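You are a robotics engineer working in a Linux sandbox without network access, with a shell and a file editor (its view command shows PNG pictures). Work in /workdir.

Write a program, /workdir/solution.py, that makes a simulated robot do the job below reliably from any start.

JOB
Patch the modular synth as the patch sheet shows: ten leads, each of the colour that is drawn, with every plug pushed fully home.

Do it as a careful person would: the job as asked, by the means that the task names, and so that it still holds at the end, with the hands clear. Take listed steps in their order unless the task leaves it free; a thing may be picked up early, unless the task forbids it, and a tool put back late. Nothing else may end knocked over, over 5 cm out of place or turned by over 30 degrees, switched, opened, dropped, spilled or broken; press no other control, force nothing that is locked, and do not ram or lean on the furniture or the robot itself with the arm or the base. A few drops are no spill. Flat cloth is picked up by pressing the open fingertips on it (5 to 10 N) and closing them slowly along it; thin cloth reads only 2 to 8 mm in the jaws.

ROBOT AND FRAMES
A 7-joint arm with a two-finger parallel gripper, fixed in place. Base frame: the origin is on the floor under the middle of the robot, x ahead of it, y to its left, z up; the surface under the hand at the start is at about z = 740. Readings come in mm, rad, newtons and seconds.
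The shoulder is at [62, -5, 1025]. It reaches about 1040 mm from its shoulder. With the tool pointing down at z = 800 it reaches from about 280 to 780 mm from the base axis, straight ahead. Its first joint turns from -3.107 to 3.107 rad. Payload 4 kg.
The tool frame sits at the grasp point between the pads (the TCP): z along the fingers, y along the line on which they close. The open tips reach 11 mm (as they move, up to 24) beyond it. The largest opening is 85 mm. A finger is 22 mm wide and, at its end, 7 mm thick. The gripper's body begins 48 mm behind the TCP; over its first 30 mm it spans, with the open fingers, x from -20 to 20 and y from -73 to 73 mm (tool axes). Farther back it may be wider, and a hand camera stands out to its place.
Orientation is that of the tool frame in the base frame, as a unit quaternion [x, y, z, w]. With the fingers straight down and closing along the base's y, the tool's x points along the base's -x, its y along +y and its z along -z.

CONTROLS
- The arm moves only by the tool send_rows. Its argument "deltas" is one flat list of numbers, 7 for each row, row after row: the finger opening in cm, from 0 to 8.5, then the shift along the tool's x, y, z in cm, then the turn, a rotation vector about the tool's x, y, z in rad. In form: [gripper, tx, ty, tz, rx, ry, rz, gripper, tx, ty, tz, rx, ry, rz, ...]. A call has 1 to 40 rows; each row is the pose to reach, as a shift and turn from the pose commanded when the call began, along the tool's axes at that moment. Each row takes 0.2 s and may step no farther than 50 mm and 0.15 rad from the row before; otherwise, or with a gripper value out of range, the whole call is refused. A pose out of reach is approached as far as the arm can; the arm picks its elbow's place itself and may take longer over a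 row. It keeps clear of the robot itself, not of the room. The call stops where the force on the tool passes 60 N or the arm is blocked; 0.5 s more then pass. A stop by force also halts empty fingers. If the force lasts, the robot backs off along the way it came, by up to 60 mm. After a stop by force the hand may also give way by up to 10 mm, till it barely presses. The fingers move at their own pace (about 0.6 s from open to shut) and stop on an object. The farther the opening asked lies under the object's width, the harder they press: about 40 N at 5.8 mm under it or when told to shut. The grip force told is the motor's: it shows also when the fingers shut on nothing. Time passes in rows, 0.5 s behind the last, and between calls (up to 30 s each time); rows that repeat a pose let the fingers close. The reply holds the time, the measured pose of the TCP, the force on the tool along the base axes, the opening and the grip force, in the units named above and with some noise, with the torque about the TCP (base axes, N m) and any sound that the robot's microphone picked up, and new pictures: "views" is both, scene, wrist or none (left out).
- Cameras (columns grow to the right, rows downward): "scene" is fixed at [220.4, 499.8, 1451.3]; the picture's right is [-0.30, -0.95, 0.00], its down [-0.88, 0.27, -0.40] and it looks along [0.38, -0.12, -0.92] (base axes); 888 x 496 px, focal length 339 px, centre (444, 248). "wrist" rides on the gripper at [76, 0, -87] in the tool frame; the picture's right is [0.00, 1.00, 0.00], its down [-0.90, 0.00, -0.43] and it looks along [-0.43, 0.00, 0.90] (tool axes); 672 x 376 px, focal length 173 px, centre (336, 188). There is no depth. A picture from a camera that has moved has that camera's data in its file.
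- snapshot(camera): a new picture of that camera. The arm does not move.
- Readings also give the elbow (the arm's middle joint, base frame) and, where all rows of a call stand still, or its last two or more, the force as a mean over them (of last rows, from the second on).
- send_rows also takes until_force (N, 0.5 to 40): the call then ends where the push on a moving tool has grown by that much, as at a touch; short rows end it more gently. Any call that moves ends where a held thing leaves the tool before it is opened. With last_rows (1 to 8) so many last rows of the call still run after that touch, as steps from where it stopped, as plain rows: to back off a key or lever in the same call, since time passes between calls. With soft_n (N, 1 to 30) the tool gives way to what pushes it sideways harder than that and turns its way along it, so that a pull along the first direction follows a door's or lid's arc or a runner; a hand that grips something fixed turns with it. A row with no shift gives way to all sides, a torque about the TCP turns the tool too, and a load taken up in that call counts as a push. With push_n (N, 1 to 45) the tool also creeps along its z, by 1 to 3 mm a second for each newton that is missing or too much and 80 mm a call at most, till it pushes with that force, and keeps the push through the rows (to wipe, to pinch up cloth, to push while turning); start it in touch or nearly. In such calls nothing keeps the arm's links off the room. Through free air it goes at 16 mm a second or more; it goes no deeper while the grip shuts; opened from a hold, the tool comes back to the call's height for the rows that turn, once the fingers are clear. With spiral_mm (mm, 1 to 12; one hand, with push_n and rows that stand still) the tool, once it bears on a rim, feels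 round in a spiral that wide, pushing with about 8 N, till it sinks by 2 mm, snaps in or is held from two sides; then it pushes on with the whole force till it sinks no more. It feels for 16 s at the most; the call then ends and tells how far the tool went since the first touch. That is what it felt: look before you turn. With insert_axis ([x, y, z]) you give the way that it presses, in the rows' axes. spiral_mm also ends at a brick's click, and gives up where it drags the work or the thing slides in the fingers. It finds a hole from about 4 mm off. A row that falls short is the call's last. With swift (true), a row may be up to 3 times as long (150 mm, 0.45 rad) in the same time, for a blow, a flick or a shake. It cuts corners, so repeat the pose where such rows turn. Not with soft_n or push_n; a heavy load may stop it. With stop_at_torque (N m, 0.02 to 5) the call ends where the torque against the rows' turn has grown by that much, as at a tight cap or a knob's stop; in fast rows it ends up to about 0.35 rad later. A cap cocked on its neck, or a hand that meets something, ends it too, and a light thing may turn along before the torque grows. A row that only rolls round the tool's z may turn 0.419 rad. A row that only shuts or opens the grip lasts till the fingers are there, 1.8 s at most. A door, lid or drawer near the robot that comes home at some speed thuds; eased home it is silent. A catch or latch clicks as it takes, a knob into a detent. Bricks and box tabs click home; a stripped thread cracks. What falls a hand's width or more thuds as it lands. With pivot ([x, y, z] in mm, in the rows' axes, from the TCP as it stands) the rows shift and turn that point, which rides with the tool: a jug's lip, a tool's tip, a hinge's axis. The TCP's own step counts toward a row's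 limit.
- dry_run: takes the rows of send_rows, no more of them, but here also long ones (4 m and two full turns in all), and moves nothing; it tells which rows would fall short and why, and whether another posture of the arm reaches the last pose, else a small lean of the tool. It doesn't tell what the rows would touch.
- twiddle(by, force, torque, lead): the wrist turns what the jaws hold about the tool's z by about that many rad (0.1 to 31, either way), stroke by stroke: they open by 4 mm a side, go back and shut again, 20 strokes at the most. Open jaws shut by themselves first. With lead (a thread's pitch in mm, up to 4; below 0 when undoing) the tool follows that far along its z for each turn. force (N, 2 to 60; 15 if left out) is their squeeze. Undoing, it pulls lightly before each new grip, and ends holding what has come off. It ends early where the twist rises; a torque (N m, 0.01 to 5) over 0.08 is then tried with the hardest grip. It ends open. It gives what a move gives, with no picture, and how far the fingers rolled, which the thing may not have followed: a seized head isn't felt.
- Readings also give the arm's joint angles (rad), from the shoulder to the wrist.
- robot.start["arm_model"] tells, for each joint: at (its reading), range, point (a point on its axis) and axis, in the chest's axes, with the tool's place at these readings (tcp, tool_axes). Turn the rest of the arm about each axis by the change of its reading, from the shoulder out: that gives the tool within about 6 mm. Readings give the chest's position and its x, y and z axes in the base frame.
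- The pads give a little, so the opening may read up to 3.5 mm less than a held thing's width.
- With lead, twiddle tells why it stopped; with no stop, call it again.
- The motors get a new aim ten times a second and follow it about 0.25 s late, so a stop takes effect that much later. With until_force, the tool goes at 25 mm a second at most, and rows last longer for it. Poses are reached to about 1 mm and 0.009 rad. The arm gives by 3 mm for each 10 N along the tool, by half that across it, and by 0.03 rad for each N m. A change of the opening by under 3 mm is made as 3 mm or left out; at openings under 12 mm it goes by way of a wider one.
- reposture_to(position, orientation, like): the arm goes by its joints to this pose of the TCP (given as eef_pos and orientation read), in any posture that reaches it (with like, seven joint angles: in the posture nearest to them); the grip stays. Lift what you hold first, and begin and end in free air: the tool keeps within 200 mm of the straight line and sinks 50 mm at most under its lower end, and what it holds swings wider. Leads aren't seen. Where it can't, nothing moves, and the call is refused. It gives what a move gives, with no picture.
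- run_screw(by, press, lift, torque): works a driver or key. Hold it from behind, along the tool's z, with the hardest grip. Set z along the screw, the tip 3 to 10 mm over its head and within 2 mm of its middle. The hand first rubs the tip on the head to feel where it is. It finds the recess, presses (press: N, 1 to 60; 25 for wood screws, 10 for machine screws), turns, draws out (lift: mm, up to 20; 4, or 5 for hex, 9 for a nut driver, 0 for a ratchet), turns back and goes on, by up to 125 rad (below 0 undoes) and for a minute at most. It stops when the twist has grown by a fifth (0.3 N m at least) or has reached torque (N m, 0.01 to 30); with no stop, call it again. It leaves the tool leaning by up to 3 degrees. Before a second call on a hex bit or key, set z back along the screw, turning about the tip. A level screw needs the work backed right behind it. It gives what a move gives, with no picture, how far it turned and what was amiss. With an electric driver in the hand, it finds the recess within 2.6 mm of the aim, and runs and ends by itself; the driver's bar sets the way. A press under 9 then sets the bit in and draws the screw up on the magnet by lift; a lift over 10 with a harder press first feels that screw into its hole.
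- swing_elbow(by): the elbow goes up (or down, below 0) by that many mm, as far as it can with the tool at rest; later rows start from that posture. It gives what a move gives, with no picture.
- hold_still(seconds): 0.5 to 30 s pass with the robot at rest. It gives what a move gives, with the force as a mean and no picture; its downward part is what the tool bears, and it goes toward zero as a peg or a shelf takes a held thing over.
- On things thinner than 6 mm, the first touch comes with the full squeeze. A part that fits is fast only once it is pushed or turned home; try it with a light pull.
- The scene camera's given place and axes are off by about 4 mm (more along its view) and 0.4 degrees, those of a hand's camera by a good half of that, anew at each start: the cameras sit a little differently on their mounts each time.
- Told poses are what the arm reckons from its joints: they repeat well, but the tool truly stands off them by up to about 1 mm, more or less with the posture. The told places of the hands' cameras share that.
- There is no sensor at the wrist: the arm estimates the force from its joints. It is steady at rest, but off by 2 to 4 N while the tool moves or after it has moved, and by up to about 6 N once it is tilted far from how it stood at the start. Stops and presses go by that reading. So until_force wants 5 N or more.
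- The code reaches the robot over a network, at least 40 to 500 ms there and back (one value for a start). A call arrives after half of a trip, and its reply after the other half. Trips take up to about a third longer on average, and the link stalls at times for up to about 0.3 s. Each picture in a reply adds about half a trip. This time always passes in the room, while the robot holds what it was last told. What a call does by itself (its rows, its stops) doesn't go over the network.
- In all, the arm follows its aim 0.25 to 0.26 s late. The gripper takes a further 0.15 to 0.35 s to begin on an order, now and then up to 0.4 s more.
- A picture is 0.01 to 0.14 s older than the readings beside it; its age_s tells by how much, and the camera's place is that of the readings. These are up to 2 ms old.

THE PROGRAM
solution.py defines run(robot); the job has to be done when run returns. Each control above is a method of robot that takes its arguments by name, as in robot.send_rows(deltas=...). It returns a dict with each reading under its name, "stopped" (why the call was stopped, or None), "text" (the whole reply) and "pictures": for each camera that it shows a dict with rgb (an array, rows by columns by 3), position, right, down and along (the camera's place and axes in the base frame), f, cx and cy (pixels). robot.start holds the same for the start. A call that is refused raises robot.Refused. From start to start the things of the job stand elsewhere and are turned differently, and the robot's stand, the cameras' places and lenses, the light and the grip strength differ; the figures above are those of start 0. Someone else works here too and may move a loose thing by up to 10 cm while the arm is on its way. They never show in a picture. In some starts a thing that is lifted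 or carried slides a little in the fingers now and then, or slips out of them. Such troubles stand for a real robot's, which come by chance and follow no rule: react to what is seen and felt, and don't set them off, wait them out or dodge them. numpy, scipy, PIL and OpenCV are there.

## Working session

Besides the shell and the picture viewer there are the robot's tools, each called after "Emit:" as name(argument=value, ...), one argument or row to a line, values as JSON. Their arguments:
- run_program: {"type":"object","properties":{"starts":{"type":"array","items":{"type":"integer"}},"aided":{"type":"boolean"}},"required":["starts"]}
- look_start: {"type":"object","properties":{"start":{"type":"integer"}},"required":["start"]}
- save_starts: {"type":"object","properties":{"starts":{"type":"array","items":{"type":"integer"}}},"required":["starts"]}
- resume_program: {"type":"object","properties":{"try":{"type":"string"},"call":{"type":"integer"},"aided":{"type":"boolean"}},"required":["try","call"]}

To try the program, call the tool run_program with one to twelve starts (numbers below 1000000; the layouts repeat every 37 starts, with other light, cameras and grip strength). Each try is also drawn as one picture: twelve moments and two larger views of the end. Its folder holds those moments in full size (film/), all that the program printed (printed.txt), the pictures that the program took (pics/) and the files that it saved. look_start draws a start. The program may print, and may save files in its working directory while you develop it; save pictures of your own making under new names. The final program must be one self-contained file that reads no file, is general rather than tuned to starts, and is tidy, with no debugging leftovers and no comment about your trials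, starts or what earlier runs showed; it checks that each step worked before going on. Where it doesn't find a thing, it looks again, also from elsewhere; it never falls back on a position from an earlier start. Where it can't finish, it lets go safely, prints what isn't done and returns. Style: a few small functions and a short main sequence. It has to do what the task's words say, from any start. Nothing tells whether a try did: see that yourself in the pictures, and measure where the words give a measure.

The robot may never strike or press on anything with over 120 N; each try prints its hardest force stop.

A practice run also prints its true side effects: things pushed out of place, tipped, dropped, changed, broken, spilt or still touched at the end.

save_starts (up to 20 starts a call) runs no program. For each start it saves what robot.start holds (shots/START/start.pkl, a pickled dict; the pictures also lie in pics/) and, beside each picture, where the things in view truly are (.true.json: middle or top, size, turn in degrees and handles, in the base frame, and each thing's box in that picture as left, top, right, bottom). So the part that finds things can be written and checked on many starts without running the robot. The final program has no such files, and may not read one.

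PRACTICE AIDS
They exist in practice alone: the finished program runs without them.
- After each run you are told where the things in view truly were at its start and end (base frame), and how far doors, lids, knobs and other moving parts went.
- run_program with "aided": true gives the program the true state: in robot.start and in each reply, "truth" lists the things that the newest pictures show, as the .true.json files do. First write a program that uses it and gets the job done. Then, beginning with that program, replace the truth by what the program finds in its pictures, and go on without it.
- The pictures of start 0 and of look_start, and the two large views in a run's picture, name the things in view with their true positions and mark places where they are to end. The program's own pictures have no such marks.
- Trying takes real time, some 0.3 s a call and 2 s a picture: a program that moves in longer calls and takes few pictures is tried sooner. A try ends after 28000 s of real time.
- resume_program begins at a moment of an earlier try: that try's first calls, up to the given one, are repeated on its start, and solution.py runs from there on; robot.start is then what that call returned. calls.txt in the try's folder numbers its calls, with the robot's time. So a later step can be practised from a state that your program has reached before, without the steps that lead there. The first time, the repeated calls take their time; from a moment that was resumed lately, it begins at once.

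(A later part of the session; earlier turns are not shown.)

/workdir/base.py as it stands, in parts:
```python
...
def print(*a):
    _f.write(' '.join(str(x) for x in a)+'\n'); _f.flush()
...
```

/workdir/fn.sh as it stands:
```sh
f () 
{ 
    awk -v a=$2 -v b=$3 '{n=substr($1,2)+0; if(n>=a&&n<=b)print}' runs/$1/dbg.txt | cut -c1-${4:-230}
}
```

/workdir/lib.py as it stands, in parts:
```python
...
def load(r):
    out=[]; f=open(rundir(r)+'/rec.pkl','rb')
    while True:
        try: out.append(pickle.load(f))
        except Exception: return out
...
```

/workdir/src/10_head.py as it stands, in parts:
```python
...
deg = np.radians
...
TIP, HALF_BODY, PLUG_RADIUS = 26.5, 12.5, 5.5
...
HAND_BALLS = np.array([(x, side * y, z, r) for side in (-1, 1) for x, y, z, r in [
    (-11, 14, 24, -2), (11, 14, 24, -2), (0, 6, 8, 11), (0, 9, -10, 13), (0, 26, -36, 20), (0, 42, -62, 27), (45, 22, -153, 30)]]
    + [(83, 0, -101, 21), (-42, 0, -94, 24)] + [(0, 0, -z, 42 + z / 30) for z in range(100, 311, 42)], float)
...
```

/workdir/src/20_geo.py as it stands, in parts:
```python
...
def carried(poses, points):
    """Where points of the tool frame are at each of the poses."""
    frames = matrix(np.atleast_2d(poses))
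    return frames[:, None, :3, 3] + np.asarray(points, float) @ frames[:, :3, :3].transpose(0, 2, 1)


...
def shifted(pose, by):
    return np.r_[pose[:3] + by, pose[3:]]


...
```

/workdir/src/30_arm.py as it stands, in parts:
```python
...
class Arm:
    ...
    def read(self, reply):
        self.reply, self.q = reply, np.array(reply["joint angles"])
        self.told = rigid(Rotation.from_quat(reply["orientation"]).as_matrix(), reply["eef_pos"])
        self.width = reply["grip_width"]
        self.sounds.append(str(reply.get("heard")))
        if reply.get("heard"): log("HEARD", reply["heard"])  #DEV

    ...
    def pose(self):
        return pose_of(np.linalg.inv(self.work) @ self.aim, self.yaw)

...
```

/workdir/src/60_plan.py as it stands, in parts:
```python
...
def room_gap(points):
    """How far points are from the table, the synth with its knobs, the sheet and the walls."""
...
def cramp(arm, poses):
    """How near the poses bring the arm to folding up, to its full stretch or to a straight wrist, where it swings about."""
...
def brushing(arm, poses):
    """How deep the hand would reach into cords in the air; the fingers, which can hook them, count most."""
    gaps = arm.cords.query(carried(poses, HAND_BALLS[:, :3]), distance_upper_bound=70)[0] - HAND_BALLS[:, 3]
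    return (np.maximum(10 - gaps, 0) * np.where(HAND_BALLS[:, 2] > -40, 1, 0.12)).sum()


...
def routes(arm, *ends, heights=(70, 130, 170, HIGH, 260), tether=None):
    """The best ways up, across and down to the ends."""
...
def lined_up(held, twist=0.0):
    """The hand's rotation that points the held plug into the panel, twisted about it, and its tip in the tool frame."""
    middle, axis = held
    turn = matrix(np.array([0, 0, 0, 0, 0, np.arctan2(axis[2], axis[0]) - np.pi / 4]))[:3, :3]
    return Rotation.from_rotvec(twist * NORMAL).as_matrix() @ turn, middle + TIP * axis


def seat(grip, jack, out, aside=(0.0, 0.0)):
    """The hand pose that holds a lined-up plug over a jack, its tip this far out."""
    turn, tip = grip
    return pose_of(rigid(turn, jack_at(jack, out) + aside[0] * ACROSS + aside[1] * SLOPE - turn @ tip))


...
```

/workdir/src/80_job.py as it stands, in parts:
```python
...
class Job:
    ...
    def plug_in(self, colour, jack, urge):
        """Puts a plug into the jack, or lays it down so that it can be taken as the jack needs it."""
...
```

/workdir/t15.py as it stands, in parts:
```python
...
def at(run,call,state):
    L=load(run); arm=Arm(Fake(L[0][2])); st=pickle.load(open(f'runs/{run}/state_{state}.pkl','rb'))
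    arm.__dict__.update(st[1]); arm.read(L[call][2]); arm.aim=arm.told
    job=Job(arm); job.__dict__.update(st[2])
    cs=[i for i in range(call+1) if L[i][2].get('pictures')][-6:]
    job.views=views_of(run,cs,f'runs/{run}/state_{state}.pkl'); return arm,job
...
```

View /workdir/v/a.png

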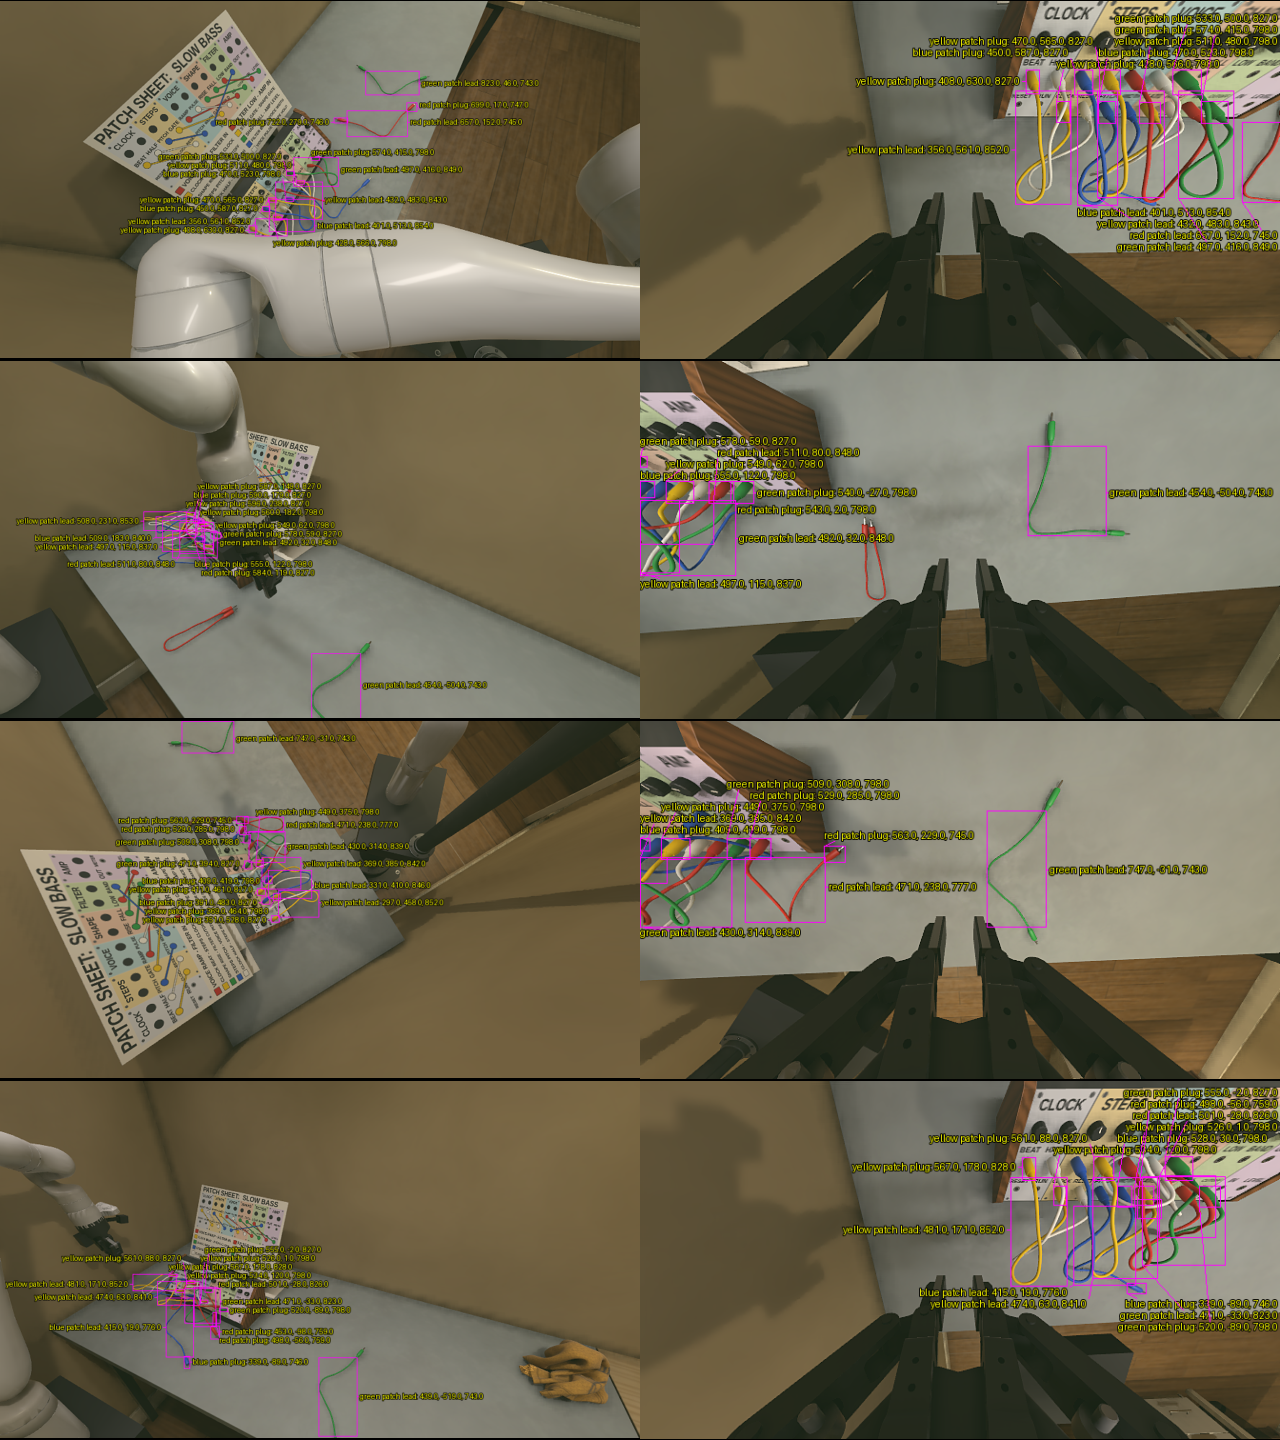

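```bash
cd /workdir && cat > rp.py <<'EOF'
from t15 import *
import re,lib
def replay(run,state):
    """job and arm at a STEP, on a robot that repeats the recorded replies (dry runs always pass)"""
    arm,job=at(run,state,state); L=load(run)
    cs=[i for i in range(state+1) if L[i][2].get('pictures')]
    T=open(f'runs/{run}/dbg.txt').read()
    job.views=[v for v in job.views if v.place[2,3]>270]
    class R:
        class Refused(Exception): pass
        n=state
        def dry_run(s,deltas): return {}
        def __getattr__(s,name):
            def call(**kw):
                R.n+=1
                while L[R.n][0]=='dry_run': R.n+=1
                assert L[R.n][0]==name,(R.n,name,L[R.n][0]); return dec(L[R.n][2])
            return call
    arm.robot=R(); st=pickle.load(open(f'runs/{run}/state_{state}.pkl','rb')); arm.aim=st[1]['aim']
    m=re.search(rf'\[{state} .*STEP (\w+) \((\d), (\d+)\)',T)
    return arm,job,m[1],(int(m[2]),int(m[3]))
def why(arm,poses):
    balls, radii = carried(poses, HAND_BALLS[:, :3]), HAND_BALLS[:, 3]
    g=room_gap(balls)-radii; p=arm.plugs.query(balls, distance_upper_bound=70)[0]-radii-PLUG_RADIUS
    return f'room {g.min():.1f} {HAND_BALLS[g.min(0).argmin()]} plugs {p.min():.1f} {HAND_BALLS[p.min(0).argmin()]} cramp {cramp(arm,poses):.1f} brush {brushing(arm,poses):.0f}'
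EOF
cat > t26.py <<'EOF'
from rp import *
for run,st,urge in (('018_start0',1099,8),('018_start3',1308,5),('018_start8',1110,5),('018_start8',1221,8)):
    arm,job,col,jack=replay(run,st)
    try: job.plug_in(col,jack,urge)
    except Trouble as e: print('T',e)
    print(arm.pose,arm.held,job.tether,np.linalg.norm(arm.pose[:3]-job.tether),why(arm,[arm.pose]))
    for tw in (0,-15,15):
        grip=lined_up(arm.held,deg(tw)); over=seat(grip,jack,25); ends=[shifted(over,(-10,0,55)),over,seat(grip,jack,6),seat(grip,jack,-10)]
        print(tw,why(arm,ends),len(routes(arm,*ends,heights=(80,110,150,185),tether=job.tether)),len(routes(arm,*ends,heights=(80,110,150,185))))
EOF
python3 t26.py | cut -c1-220
```

```text
loose blue [-141.22 -147.32    6.8    -1.65    0.44]
end [-140.67 -146.36   10.07]
swing 120 [ 1.44  0.76  0.65  2.    0.52  0.32 -2.44]
close [-141.22 -147.32    6.8    -1.65    0.13    0.44] 3 [-141.9  -147.79    6.44   -1.63   -0.06    0.63]
grasp [10. 36.] 7 1
lowered False [-0.42 -0.58  0.02] [ 0.78 -0.34  0.1 ]
held [ 1.03 -0.07  0.03] 0.75 11.2
T no way to the jack
[-145.94 -101.7    84.27   -1.46    0.      0.64] (array([-1.61, -0.07, 24.94]), array([0.81, 0.03, 0.59])) [-21.21  15.    72.71] 171.2024314339774 room 60.5 [-11. -14.  24.  -2.] plugs inf [-11. -14.  24.  -2.] cramp 0
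0 room -0.6 [ 0. -6.  8. 11.] plugs 36.2 [-11.  14.  24.  -2.] cramp 19.4 brush 0 0 0
-15 room -1.8 [ 0. -6.  8. 11.] plugs 32.5 [-11.  14.  24.  -2.] cramp 19.8 brush 0 0 0
15 room -1.5 [ 0.  6.  8. 11.] plugs 32.6 [-11. -14.  24.  -2.] cramp 14.8 brush 0 0 0
loose red [ -78.55 -234.61    6.84   -1.46    0.74] [-104.77 -135.39    5.74    2.03    0.31] [-51.45 -69.49  21.39   2.21   0.31] [-39.05 -26.23  36.53  -2.05   0.31] [-35.23 -90.56   9.    -0.9    0.3 ] [-114.35 -114.1
end [ -80.04 -231.38    9.13]
close [ -78.55 -234.61    6.84   -1.46    0.06    0.74] 3 [ -78.09 -235.2     6.68   -1.46   -0.03    0.9 ]
grasp [ 0. 36.] 6 0
lowered False [ 0.38 -0.02  0.56] [-1.01 -0.98  2.2 ]
held [-1.03  0.47  0.01] 0.9 10.9
T no way to the jack
[ -83.33 -189.91   84.74   -1.46   -0.      0.63] (array([-2.93,  0.47, 24.47]), array([0.81, 0.01, 0.59])) [ -21.21 -135.     72.71] 83.78196158931284 room 48.3 [  0. -42. -62.  27.] plugs inf [-11. -14.  24.  -2.] cram
0 room -1.0 [ 0. -6.  8. 11.] plugs 12.4 [ 0.  6.  8. 11.] cramp 0.0 brush 41 0 0
-15 room -2.3 [ 0. -6.  8. 11.] plugs 8.3 [ 0.  6.  8. 11.] cramp 0.0 brush 38 0 0
15 room -1.9 [ 0.  6.  8. 11.] plugs 12.5 [-11.  14.  24.  -2.] cramp 0.0 brush 60 0 0
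loose green [  80.39 -565.68    5.46   -0.25    0.67] [-184.17 -604.69    5.64   -2.51    0.63] [-180.9  -311.41    9.39   -1.94    0.58]
end [-180.49 -309.83    9.65]
swing 132 [ 0.28  0.61  0.84  2.1   0.12  0.6  -1.64]
close [-180.9  -311.41    9.39   -1.94    0.33    0.58] 2 [-179.   -312.73    5.84   -2.21   -0.1     0.51]
grasp [ 0. 48.] 0 5
lowered False [-0.69  0.36  0.27] [-1.82  0.28  3.5 ]
held [0.23 0.18 0.02] 0.54 11.1
T no way to the jack
[-143.19 -264.69   72.94   -2.21    0.      0.89] (array([-3.99,  0.18, 25.49]), array([0.67, 0.02, 0.74])) [ -21.21 -105.     72.71] 200.94540215510617 room 51.3 [-11.  14.  24.  -2.] plugs inf [-11. -14.  24.  -2.] cra
0 room -0.1 [ 0. -6.  8. 11.] plugs 11.4 [ 0. -6.  8. 11.] cramp 0.0 brush 0 0 0
-15 room -0.1 [ 0. -6.  8. 11.] plugs 11.1 [-11. -14.  24.  -2.] cramp 0.0 brush 0 0 0
15 room -0.1 [ 0.  6.  8. 11.] plugs 7.2 [ 0. -6.  8. 11.] cramp 0.0 brush 1 0 0
loose blue [-135.51 -143.61    7.55   -1.67    0.54]
end [-137.85 -142.16    7.5 ]
close [-135.51 -143.61    7.55   -1.67    0.17    0.54] 2 [-135.65 -145.06    5.62   -1.67   -0.01    0.71]
grasp [ 0. 36.] 8 0
lowered False [0.39 0.16 0.08] [-1.24  0.62  0.6 ]
held [-0.17  0.53  0.  ] 0.85 10.7
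T no way to the jack
[-131.36  -99.86   84.86   -1.67    0.      0.63] (array([-1.75,  0.53, 24.86]), array([0.81, 0.  , 0.59])) [-21.21  15.    72.71] 159.60323702544378 room 61.0 [-11. -14.  24.  -2.] plugs inf [-11. -14.  24.  -2.] cramp 
0 room -0.7 [ 0. -6.  8. 11.] plugs 36.2 [-11.  14.  24.  -2.] cramp 0.0 brush 0 0 0
-15 room -1.9 [ 0. -6.  8. 11.] plugs 32.5 [-11.  14.  24.  -2.] cramp 0.0 brush 0 0 0
15 room -1.6 [ 0.  6.  8. 11.] plugs 32.6 [-11. -14.  24.  -2.] cramp 0.0 brush 0 0 0
```

```bash
cd /workdir && . fn.sh; f 018_start12 0 777 260 | grep -E "fit|SHIFT|RELOC|HEARD|TROUBLE|leant|swing" | cut -c1-250 | head -60; f 018_start12 693 693; f 018_start12 335 353 170;
```

```text
[14 20s 17r] swing 122 [ 1.11  0.57  0.84  1.97  0.1   0.52 -1.18]
[17 27s 23r] fit [-1.83 -0.17  0.07 -0.01  0.38  0.22  4.21  0.   -0.01  0.01] 106 0.14
[30 47s 36r] fit [ 0.8  -0.31 -0.    1.16] 80 0.44
[30 47s 36r] SHIFTED
[66 106s 97r] fit [-1.26 -0.38 -0.   -0.83] 74 0.4
[66 106s 97r] SHIFTED
[100 164s 145r] fit [ 0.11  0.15 -0.   -0.33] 82 0.38
[108 178s 155r] swing 112 [ 0.95  0.98  0.56  1.66  0.07  0.14 -0.95]
[120 205s 201r] swing 190 [-1.93  1.11 -0.81  1.85 -0.1   0.13  1.44]
[135 230s 228r] fit [-0.59  0.06 -0.   -0.49] 70 0.5
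[135 230s 228r] RELOCATE
[147 252s 244r] swing 162 [ 1.02  0.62  1.12  1.86 -0.57  0.84 -0.27]
[152 260s 251r] fit [-1.21 -1.    3.    0.    0.35  0.64 -2.43 -0.   -0.   -0.  ] 104 0.23
[152 260s 251r] swing 61 [ 0.48  0.47  0.48  1.81 -0.15  0.9  -1.33]
[202 343s 337r] fit [ 0.09  0.01 -0.    0.17] 78 0.37
[236 400s 407r] fit [-0.2   0.22 -0.    0.  ] 75 0.4
[254 432s 450r] swing 80 [-0.16  0.65 -0.46  1.83  0.4   0.76  0.8 ]
[268 452s 469r] fit [-0.05  0.26 -0.    0.33] 74 0.36
[301 507s 525r] fit [-0.14  0.33 -0.    0.49] 75 0.35
[308 520s 534r] swing 128 [ 0.95  0.65  0.78  2.08 -0.15  0.41  0.4 ]
[321 547s 563r] swing 60 [-0.13  0.59 -0.35  1.9   0.3   0.7   0.91]
[335 568s 577r] fit [-0.32  0.22 -0.    0.17] 68 0.37
[353 596s 599r] TROUBLE the fingers closed to 0.0 mm, not on one plug
[353 596s 599r] swing 176 [-0.85  0.95 -0.75  2.21 -0.87  0.04  2.29]
[369 620s 619r] swing 111 [-0.11  0.53  0.86  1.63 -0.56  1.12  1.13]
[371 625s 623r] fit [ 0.07  0.18 -0.    0.49] 82 0.55
[371 625s 623r] RELOCATE
[385 650s 645r] swing 169 [ 1.23  0.67  1.07  1.97 -0.26  0.53 -0.82]
[388 658s 651r] fit [ 0.04  0.12  1.41 -0.   -0.09  0.25  0.63  0.    0.   -0.  ] 106 0.22
[406 688s 676r] swing 132 [-0.91  0.83 -0.6   2.16 -0.7   0.55  2.43]
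[421 716s 707r] HEARD snap
[424 721s 711r] swing 71 [ 0.72  0.36  0.67  1.9  -0.32  0.62  0.12]
[437 739s 725r] fit [ 0.55 -0.52  0.   -0.  ] 96 0.47
[441 750s 731r] swing 262 [ 1.4   0.96  1.77  1.79 -0.41  1.44 -1.29]
[443 753s 734r] : [137.0, 338.8, 1262.0] joints allow a turn about the tool's z of: [2.443, -5.411] the forearm leant on something, up to 113 N chest position: [-0.1, -1.4, 1024.7] chest axes: [[1.0, 0.0, 0.0002], [0
[443 753s 734r] TROUBLE the move fell short (stopped in row 3: the arm was blocked (forearm on something outside); the commanded pose is now the measured one)
[443 753s 734r] swing 261 [ 1.38  0.96  1.69  1.83 -0.44  1.37 -1.31]
[445 755s 736r] swing 259 [ 1.38  0.95  1.69  1.83 -0.44  1.36 -1.32]
[447 760s 738r] swing 74 [ 0.97  0.41  0.65  1.82  0.22  1.25 -2.15]
[462 782s 754r] fit [ 0.85 -0.94  0.   -0.17] 100 0.27
[465 790s 760r] swing 119 [ 1.31  0.31  1.36  2.03  0.24  0.89 -1.41]
[467 794s 762r] swing 127 [ 1.09  0.66  0.79  1.89  0.12  1.09 -2.14]
[495 844s 844r] HEARD snap
[510 866s 865r] fit [ 0.95 -1.    0.   -0.  ] 96 0.33
[529 903s 904r] swing 70 [-0.39  0.61 -0.4   1.9   0.35  0.7   0.85]
[543 923s 917r] fit [ 1.03 -1.05  0.   -0.17] 88 0.44
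[547 932s 925r] swing 145 [-1.32  0.93 -0.61  2.14 -0.87  0.55  2.6 ]
[558 951s 943r] swing 124 [ 0.68  0.56  0.87  1.92 -0.57  0.87  0.5 ]
[563 963s 966r] HEARD snap
[578 986s 986r] fit [ 0.87 -0.85  0.    0.  ] 88 0.55
[578 986s 986r] RELOCATE
[590 1006s 1001r] swing 138 [ 0.96  0.57  0.99  1.85 -0.45  0.81 -0.39]
[593 1010s 1004r] swing 124 [ 1.1   0.57  0.85  1.98  0.09  0.5  -1.14]
[596 1016s 1008r] fit [ 0.55  0.71  0.18 -0.    0.25 -1.13  1.53 -0.   -0.   -0.  ] 97 0.14
[613 1047s 1030r] swing 183 [ 1.08  0.67  1.19  2.02 -0.19  0.79 -1.33]
[630 1077s 1070r] HEARD snap
[645 1099s 1088r] fit [ 0.1   0.4  -0.   -0.49] 88 0.36
[651 1112s 1099r] swing 115 [-0.17  1.21  0.79  1.04 -0.1   1.51 -2.09]
[677 1162s 1181r] HEARD snap
[680 1166s 1188r] swing 60 [-0.34  0.36 -0.53  1.89  0.39  0.61 -0.4 ]
[693 1186s 1205r] fit [ 0.03  0.56 -0.   -0.33] 84 0.29
[693 1186s 1206r] STEP blue (1, 2) [-0.81  0.76  0.05  1.03 -0.15  1.26  0.9 ]
[693 1186s 1206r] loose blue [-25.95   1.72   8.53  -1.15   0.54] [-192.7  -178.12    7.12    0.23    0.38] [-181.21 -190.72    7.27    0.47    0.37]
[693 1186s 1206r] end [-23.46   0.7   11.88]
[693 1186s 1206r] TROUBLE no way to take the plug
[335 568s 577r] fit [-0.32  0.22 -0.    0.17] 68 0.37
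[335 568s 577r] STEP yellow (0, 2) [-0.63  0.78  0.46  1.04 -0.45  1.32  1.07]
[335 568s 577r] loose yellow [  74.38 -431.09    5.51   -0.2     0.54] [-208.35 -456.58    6.93   -2.7     0.53] [-46.25   8.61   5.48   0.25   0.47] [-83.36  79.47   5.4
[346 586s 590r] close [-83.36  79.47   5.47   0.83  -0.     0.43] 3 [-84.2   78.67   4.7    0.84  -0.02   0.56]
[349 586s 592r] grasp [10. 36.] 0 0
[352 594s 597r] lowered False [ 0.29 -0.13  0.02] [-1.9   0.02 -1.5 ]
[353 596s 599r] TROUBLE the fingers closed to 0.0 mm, not on one plug
[353 596s 599r] swing 176 [-0.85  0.95 -0.75  2.21 -0.87  0.04  2.29]
```

View /workdir/runs/018_start12/film.png

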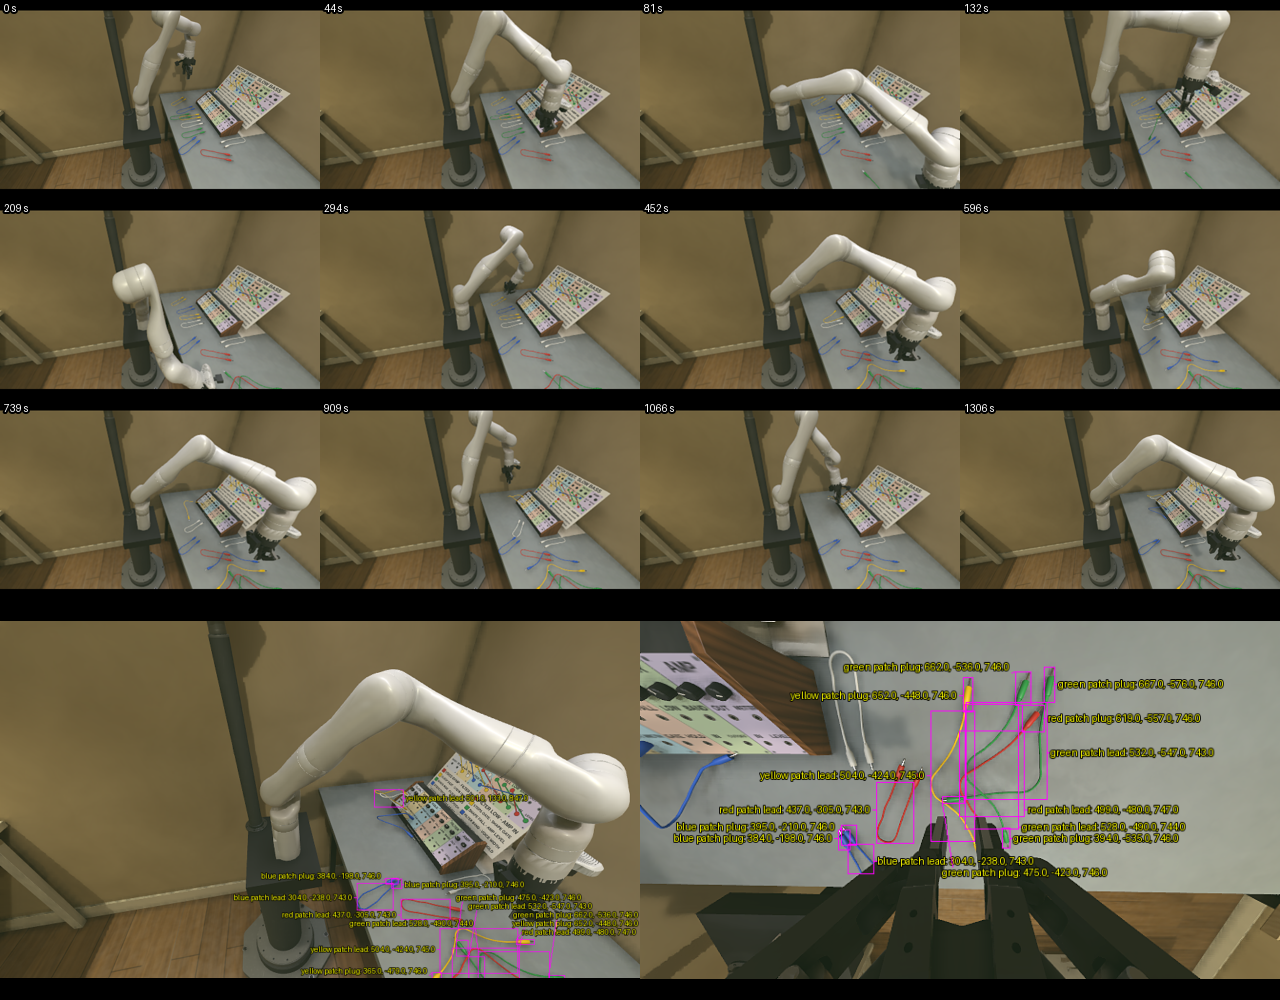

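```bash
cd /workdir; wc -l src/*.py; cat src/10_head.py src/20_geo.py src/30_arm.py
```

```text
   48 src/10_head.py
  116 src/20_geo.py
  146 src/30_arm.py
   96 src/40_synth.py
  114 src/50_plugs.py
   29 src/55_cords.py
  234 src/60_plan.py
  167 src/70_moves.py
  142 src/80_job.py
 1092 total
"""Patch the modular synth: ten leads, each plug found by eye, picked up and pushed home.

Lengths are in mm and angles in rad. The work frame has its origin on the table under the middle
of the lower jack row, x towards the back, y to the left and z up. A hand pose is
(x, y, z, yaw, roll, tilt): at yaw 0 the hand camera is on the far side, and tilt swings the
fingertips towards the camera's side.
"""
import contextlib
import itertools

import cv2
import numpy as np
from scipy.optimize import least_squares
from scipy.spatial import KDTree
from scipy.spatial.transform import Rotation

deg = np.radians
UP = np.array([0.0, 0.0, 1.0])

# The synth: its panel slopes by 45 degrees and has two rows of twelve jacks.
TABLE_Z, JACK_Z, JACK_PITCH, ROW_PITCH = 740.0, 51.5, 30.0, 42.0
ACROSS = np.array([0.0, -1.0, 0.0])
SLOPE = np.array([1.0, 0.0, 1.0]) / np.sqrt(2)
NORMAL = np.array([-1.0, 0.0, 1.0]) / np.sqrt(2)
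LOWER, UPPER = 0, 1
JACKS = [(row, column) for row in (LOWER, UPPER) for column in range(12)]
MODULE_TINTS = [(190, 194, 197), (226, 202, 135), (160, 195, 195), (226, 180, 150), (185, 205, 145), (200, 180, 200)]

# A plug, measured from the middle of its body: the pin's tip, the body's front and its profile.
TIP, HALF_BODY, PLUG_RADIUS = 26.5, 12.5, 5.5
LEAD_LENGTH = 306
PROFILE = [(10, 5.5), (5, 5.5), (0, 5.5), (-5, 5.5), (-10, 5.5), (-16, 3.8), (-20, 3.0), (-23, 2.2)]
LEAD_TINTS = {"red": (1.3, 0.58, 0.55), "yellow": (1.35, 1.12, 0.3), "green": (0.5, 1.05, 0.6), "blue": (0.46, 0.68, 1.27), "white": (1.4, 1.4, 1.4)}

# The hand as balls (x, y, z, radius) in the tool frame, its fingertips' corners, and its openings for a plug.
HAND_BALLS = np.array([(x, side * y, z, r) for side in (-1, 1) for x, y, z, r in [
    (-11, 14, 24, -2), (11, 14, 24, -2), (0, 6, 8, 11), (0, 9, -10, 13), (0, 26, -36, 20), (0, 42, -62, 27), (45, 22, -153, 30)]]
    + [(83, 0, -101, 21), (-42, 0, -94, 24)] + [(0, 0, -z, 42 + z / 30) for z in range(100, 311, 42)], float)
FINGERTIPS = list(itertools.product((-11, 11), (0,), (24,)))
OPEN, NARROW = 22.0, 16.0
UPPER_ARM, FOREARM, WRIST = 421.0, 314.5, 310.0

# How far the hand leans back over a plug's cord as it takes it, in degrees; the least that clears the panel.
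SLANTS, LEAST_SLANT = (48, 42, 36, 24, 12, 0, -12, -24), 34

# Places (x, y) from which the table is surveyed, a height that clears all cords, and lanes (y) for waiting leads.
LOOKOUTS, HIGH = [(-90, 250), (-190, 120), (-120, 0), (-190, -120), (-110, -260), (-70, -420)], 215
LANES = (-560, -515, -470, -425, -380)

# ---------------------------------------------------------------- geometry

def unit(v):
    return v / np.linalg.norm(v, axis=-1, keepdims=True)


def wrap(angle):
    return (angle + np.pi) % (2 * np.pi) - np.pi


def rigid(rotation, shift):
    T = np.zeros((*np.shape(shift)[:-1], 4, 4))
    T[..., :3, :3], T[..., :3, 3], T[..., 3, 3] = rotation, shift, 1
    return T


def upright(x, y, z, yaw):
    return rigid(Rotation.from_euler("z", yaw).as_matrix(), (x, y, z))


def apply(T, points):
    return np.asarray(points, float) @ T[:3, :3].T + T[:3, 3]


def matrix(pose):
    return rigid(Rotation.from_euler("ZXY", pose[..., 3:] * (1, 1, -1)).as_matrix() * [1, -1, -1], pose[..., :3])


def carried(poses, points):
    """Where points of the tool frame are at each of the poses."""
    frames = matrix(np.atleast_2d(poses))
    return frames[:, None, :3, 3] + np.asarray(points, float) @ frames[:, :3, :3].transpose(0, 2, 1)


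def pose_deg(x, y, z, yaw=0, tilt=0):
    return np.array([x, y, z, deg(yaw), 0, deg(tilt)])


def pose_of(T, yaw_near=0.0):
    yaw, roll, tilt = Rotation.from_matrix(T[:3, :3] * [1, -1, -1]).as_euler("ZXY")
    return np.r_[T[:3, 3], yaw_near + wrap(yaw - yaw_near), roll, -tilt]


def shifted(pose, by):
    return np.r_[pose[:3] + by, pose[3:]]


def between(poses, step=40.0, turn=0.13):
    """The poses on straight lines through the given ones, without the first."""
    out = []
    for a, b in zip(poses, poses[1:]):
        n = int(np.ceil(max(np.linalg.norm((b - a)[:3]) / step, np.abs(b - a)[3:].sum() / turn / 1.1, 1e-9)))
        out.extend(np.linspace(a, b, n + 1)[1:])
    return out


def obstacles(points):
    return KDTree(np.vstack([np.reshape(points, (-1, 3)), 1e4 * UP]))


def on_panel(across, up, out=0.0):
    across, up, out = (np.asarray(v, float)[..., None] for v in (across, up, out))
    return JACK_Z * UP + across * ACROSS + up * SLOPE + out * NORMAL


def jack_at(jack, out=0.0):
    return on_panel((jack[1] - 5.5) * JACK_PITCH, jack[0] * ROW_PITCH, out)


def synth_gap(points):
    """How far points are from the synth's case, roughly; negative inside."""
    x, y, z = np.moveaxis(points, -1, 0)
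    return np.max([(points - JACK_Z * UP) @ NORMAL, np.abs(y) - 192, -21 - x, x - 115, z - 127], 0)


# ---------------------------------------------------------------- pictures

class View:
    """A picture with its camera's place: told (base frame) and place (work frame, corrected)."""

    def __init__(self, picture):
        self.rgb = np.asarray(picture["rgb"])
        self.f, self.centre = picture["f"], np.array([picture["cx"], picture["cy"]]) - 0.5
        axes = np.column_stack([picture["right"], picture["down"], picture["along"]])
        self.told = self.place = rigid(axes, picture["position"])
        self.grey, self.paints = np.full(3, 120.0), {}

    def settle(self, work, mount):
        self.place = np.linalg.inv(work) @ self.told @ mount
        return self

    def pixels(self, points):
        seen = (points - self.place[:3, 3]) @ self.place[:3, :3]
        return seen[..., :2] / np.maximum(seen[..., 2:], 1e-3) * self.f + self.centre

    def past_fingers(self, pixels, room=0.0):
        u, v = np.moveaxis(pixels - self.centre, -1, 0)
        u, v = (np.abs(u) - room) / self.f, (v + room) / self.f
        return (v < 0.13) | (u > 0.25 + 1.6 * np.maximum(v - 0.25, 0))

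    def shows(self, point, margin=20.0):
        """Whether the hand camera sees all around this point, past the fingers and the synth."""
        eye = self.place[:3, 3]
        if (point - eye) @ self.place[:3, 2] < 40 or synth_gap(np.linspace(eye, point, 30)[:-3]).min() < 0:
            return False
        pixel, room = self.pixels(point), margin * self.f / np.linalg.norm(point - eye)
        return np.all((pixel > room) & (pixel < 2 * self.centre - room)) and self.past_fingers(pixel, room)

    def sample(self, image, points):
        """The image's values where these points are seen; zero outside the picture."""
        flat = np.clip(self.pixels(points), -9, 9999).reshape(-1, 2).astype(np.float32)
        padded = np.pad(flat, ((0, -len(flat) % 512), (0, 0))).reshape(-1, 512, 2)
        values = cv2.remap(image, padded, None, cv2.INTER_LINEAR).reshape(-1, *image.shape[2:])
        return values[:len(flat)].reshape(*points.shape[:-1], *image.shape[2:])

# ---------------------------------------------------------------- the arm

class Trouble(Exception):
    """A step that did not work out; the caller may try it in another way."""


class Joints:
    """The arm's kinematics, to foresee the postures that straight moves lead to."""

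    def __init__(self, start):
        model, chest = start["arm_model"], np.array(start["chest position"])
        self.at, self.limits = np.array(model["at"]), np.array(model["range"]).T
        self.points, self.axes = np.array(model["point"]) + chest, np.array(model["axis"])
        self.tool = rigid(np.array(model["tool_axes"]).T, model["tcp"] + chest)
        self.cross = np.cross(np.eye(3), self.axes[:, None])

    def forward(self, q):
        """For many postures at once: the tool's frame, and the joints' places and axes."""
        d = (q - self.at).T[..., None, None]
        R, t, points, axes = np.tile(np.eye(3), (len(q), 1, 1)), 0, [], []
        for angle, cross, point, axis in zip(d, self.cross, self.points, self.axes):
            points.append(R @ point + t)
            axes.append(R @ axis)
            R = R @ (np.eye(3) + np.sin(angle) * cross + (1 - np.cos(angle)) * (cross @ cross))
            t = points[-1] - R @ point
        return rigid(R, t) @ self.tool, np.stack(points, 1), np.stack(axes, 1)

    def towards(self, q, goals):
        """The postures after the least joint motion towards the goals, their joints' places and their misses."""
        for _ in range(3):
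            T, points, axes = self.forward(q)
            error = np.hstack([(goals - T)[:, :3, 3] / 1000, 0.15 * np.cross(T[:, :3, :3], goals[:, :3, :3], axis=1).sum(2)])
            J = np.dstack([np.cross(axes, T[:, None, :3, 3] - points) / 1000, 0.3 * axes])
            q = np.clip(q + (J @ np.linalg.solve(J.transpose(0, 2, 1) @ J + 3e-4 * np.eye(6), error[..., None]))[..., 0], *self.limits)
        return q, points, 1000 * np.linalg.norm(error, axis=1)


def elbow_aside(shoulder, elbow, wrist):
    """How far the elbow is out of the upright plane through shoulder and wrist."""
    return np.abs((unit(np.cross(wrist - shoulder, UP)) * (elbow - shoulder)).sum(-1))


class Arm:
    """Moves the hand through poses of the work frame, takes pictures and knows what is in its way."""

    def __init__(self, robot):
        self.robot, self.joints = robot, Joints(robot.start)
        self.work, self.mount, self.opening, self.grey = np.eye(4), np.eye(4), 85.0, None
        self.plugs = self.cords = obstacles([])
        self.sounds, self.failed_grasps, self.held, self.yaw = [], [], None, 0.0
        self.read(robot.start)
        self.aim = self.told

    def read(self, reply):
        self.reply, self.q = reply, np.array(reply["joint angles"])
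        self.told = rigid(Rotation.from_quat(reply["orientation"]).as_matrix(), reply["eef_pos"])
        self.width = reply["grip_width"]
        self.sounds.append(str(reply.get("heard")))
        if reply.get("heard"): log("HEARD", reply["heard"])  #DEV

    @property
    def hand(self):
        return np.linalg.inv(self.work) @ self.told

    @property
    def shoulder(self):
        return apply(np.linalg.inv(self.work), self.joints.points[1])

    @property
    def lean(self):
        return elbow_aside(self.joints.points[1], np.array(self.reply["elbow"]), apply(self.told, (0, 0, -WRIST)))

    def bearing(self, place):
        return np.arctan2(*(place[:3] - self.shoulder)[1::-1])

    @property
    def pose(self):
        return pose_of(np.linalg.inv(self.work) @ self.aim, self.yaw)

    @property
    def force(self):
        return self.work[:3, :3].T @ self.reply.get("mean force", self.reply["ft_force"])

    def deltas(self, poses):
        rows, turn = [], np.zeros(3)
        for pose in poses:
            step = np.linalg.inv(self.aim) @ self.work @ matrix(pose)
            short = Rotation.from_matrix(step[:3, :3]).as_rotvec()
            turn = short - 2 * np.pi * unit(short) if short @ turn < -4 else short
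            rows += [self.opening / 10, *step[:3, 3] / 10, *turn]
        return [float(value) for value in rows]

    def reaches(self, poses):
        """Whether the arm can follow straight moves through the poses."""
        path = between([self.pose, *poses], 60.0, 0.25) or [self.pose]
        reply = self.robot.dry_run(deltas=self.deltas(path[::-1][::len(path) // 40 + 1][::-1]))
        if "would fall short" in reply: log("dry", reply["would fall short"].split("(", 1)[-1][:70], len(path), self.q)  #DEV
        return "would fall short" not in reply

    def rows(self, poses, look=False, **options):
        """One call through these poses. True if nothing stopped it."""
        self.read(self.robot.send_rows(deltas=self.deltas(poses), views="wrist" if look else "none", **options))
        goal, stopped = self.work @ matrix(poses[-1]), self.reply["stopped"] or ""
        if "row's line" in stopped:
            line = unit((goal - self.aim)[:3, 3])
            self.aim = rigid(goal[:3, :3], goal[:3, 3] + line * (line @ (self.told - goal)[:3, 3]))
        else:
            self.aim = self.told if stopped or "out of reach" in self.reply["text"] else goal
        self.yaw = poses[-1][3]
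        return not stopped and np.linalg.norm((goal - self.told)[:3, 3]) < 14

    def go(self, *poses, opening=None, step=40.0, look=False):
        """Moves through the poses in free air; with look, returns the hand camera's view."""
        if opening is not None:
            self.opening, self.held = opening, None
        path = between([self.pose, *poses], step) or [self.pose]
        while path:
            self.raise_elbow(110)
            n = min(len(path), 7)
            if not self.rows(path[:n], look and n == len(path)):
                log(self.reply["text"].split("elbow")[1][:200].replace("\n", " "))  #DEV
                raise Trouble(f"the move fell short ({self.reply['stopped']})")
            path = path[n:]
        return self.view() if look else None

    def view(self):
        view = View(self.reply["pictures"]["wrist"]).settle(self.work, self.mount)
        view.grey = self.grey
        return view

    def raise_elbow(self, allowed):
        if self.lean > allowed:
            log("swing", round(self.lean), self.q)  #DEV
            self.read(self.robot.swing_elbow(by=300))
            self.aim = self.told

    def unwind(self):
        """Sets the elbow up and the wrist the usual way round, where the hand stands in line with the forearm."""
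        x, y, _ = self.reply["eef_pos"]
        try:
            self.read(self.robot.reposture_to(position=self.reply["eef_pos"], orientation=self.reply["orientation"],
                                              like=[float(np.arctan2(y, x)), 0.1, 0, 2.1, 0, 0.25, 0]))
        except self.robot.Refused:
            log("unwind refused")  #DEV
            return
        self.aim = self.told
```

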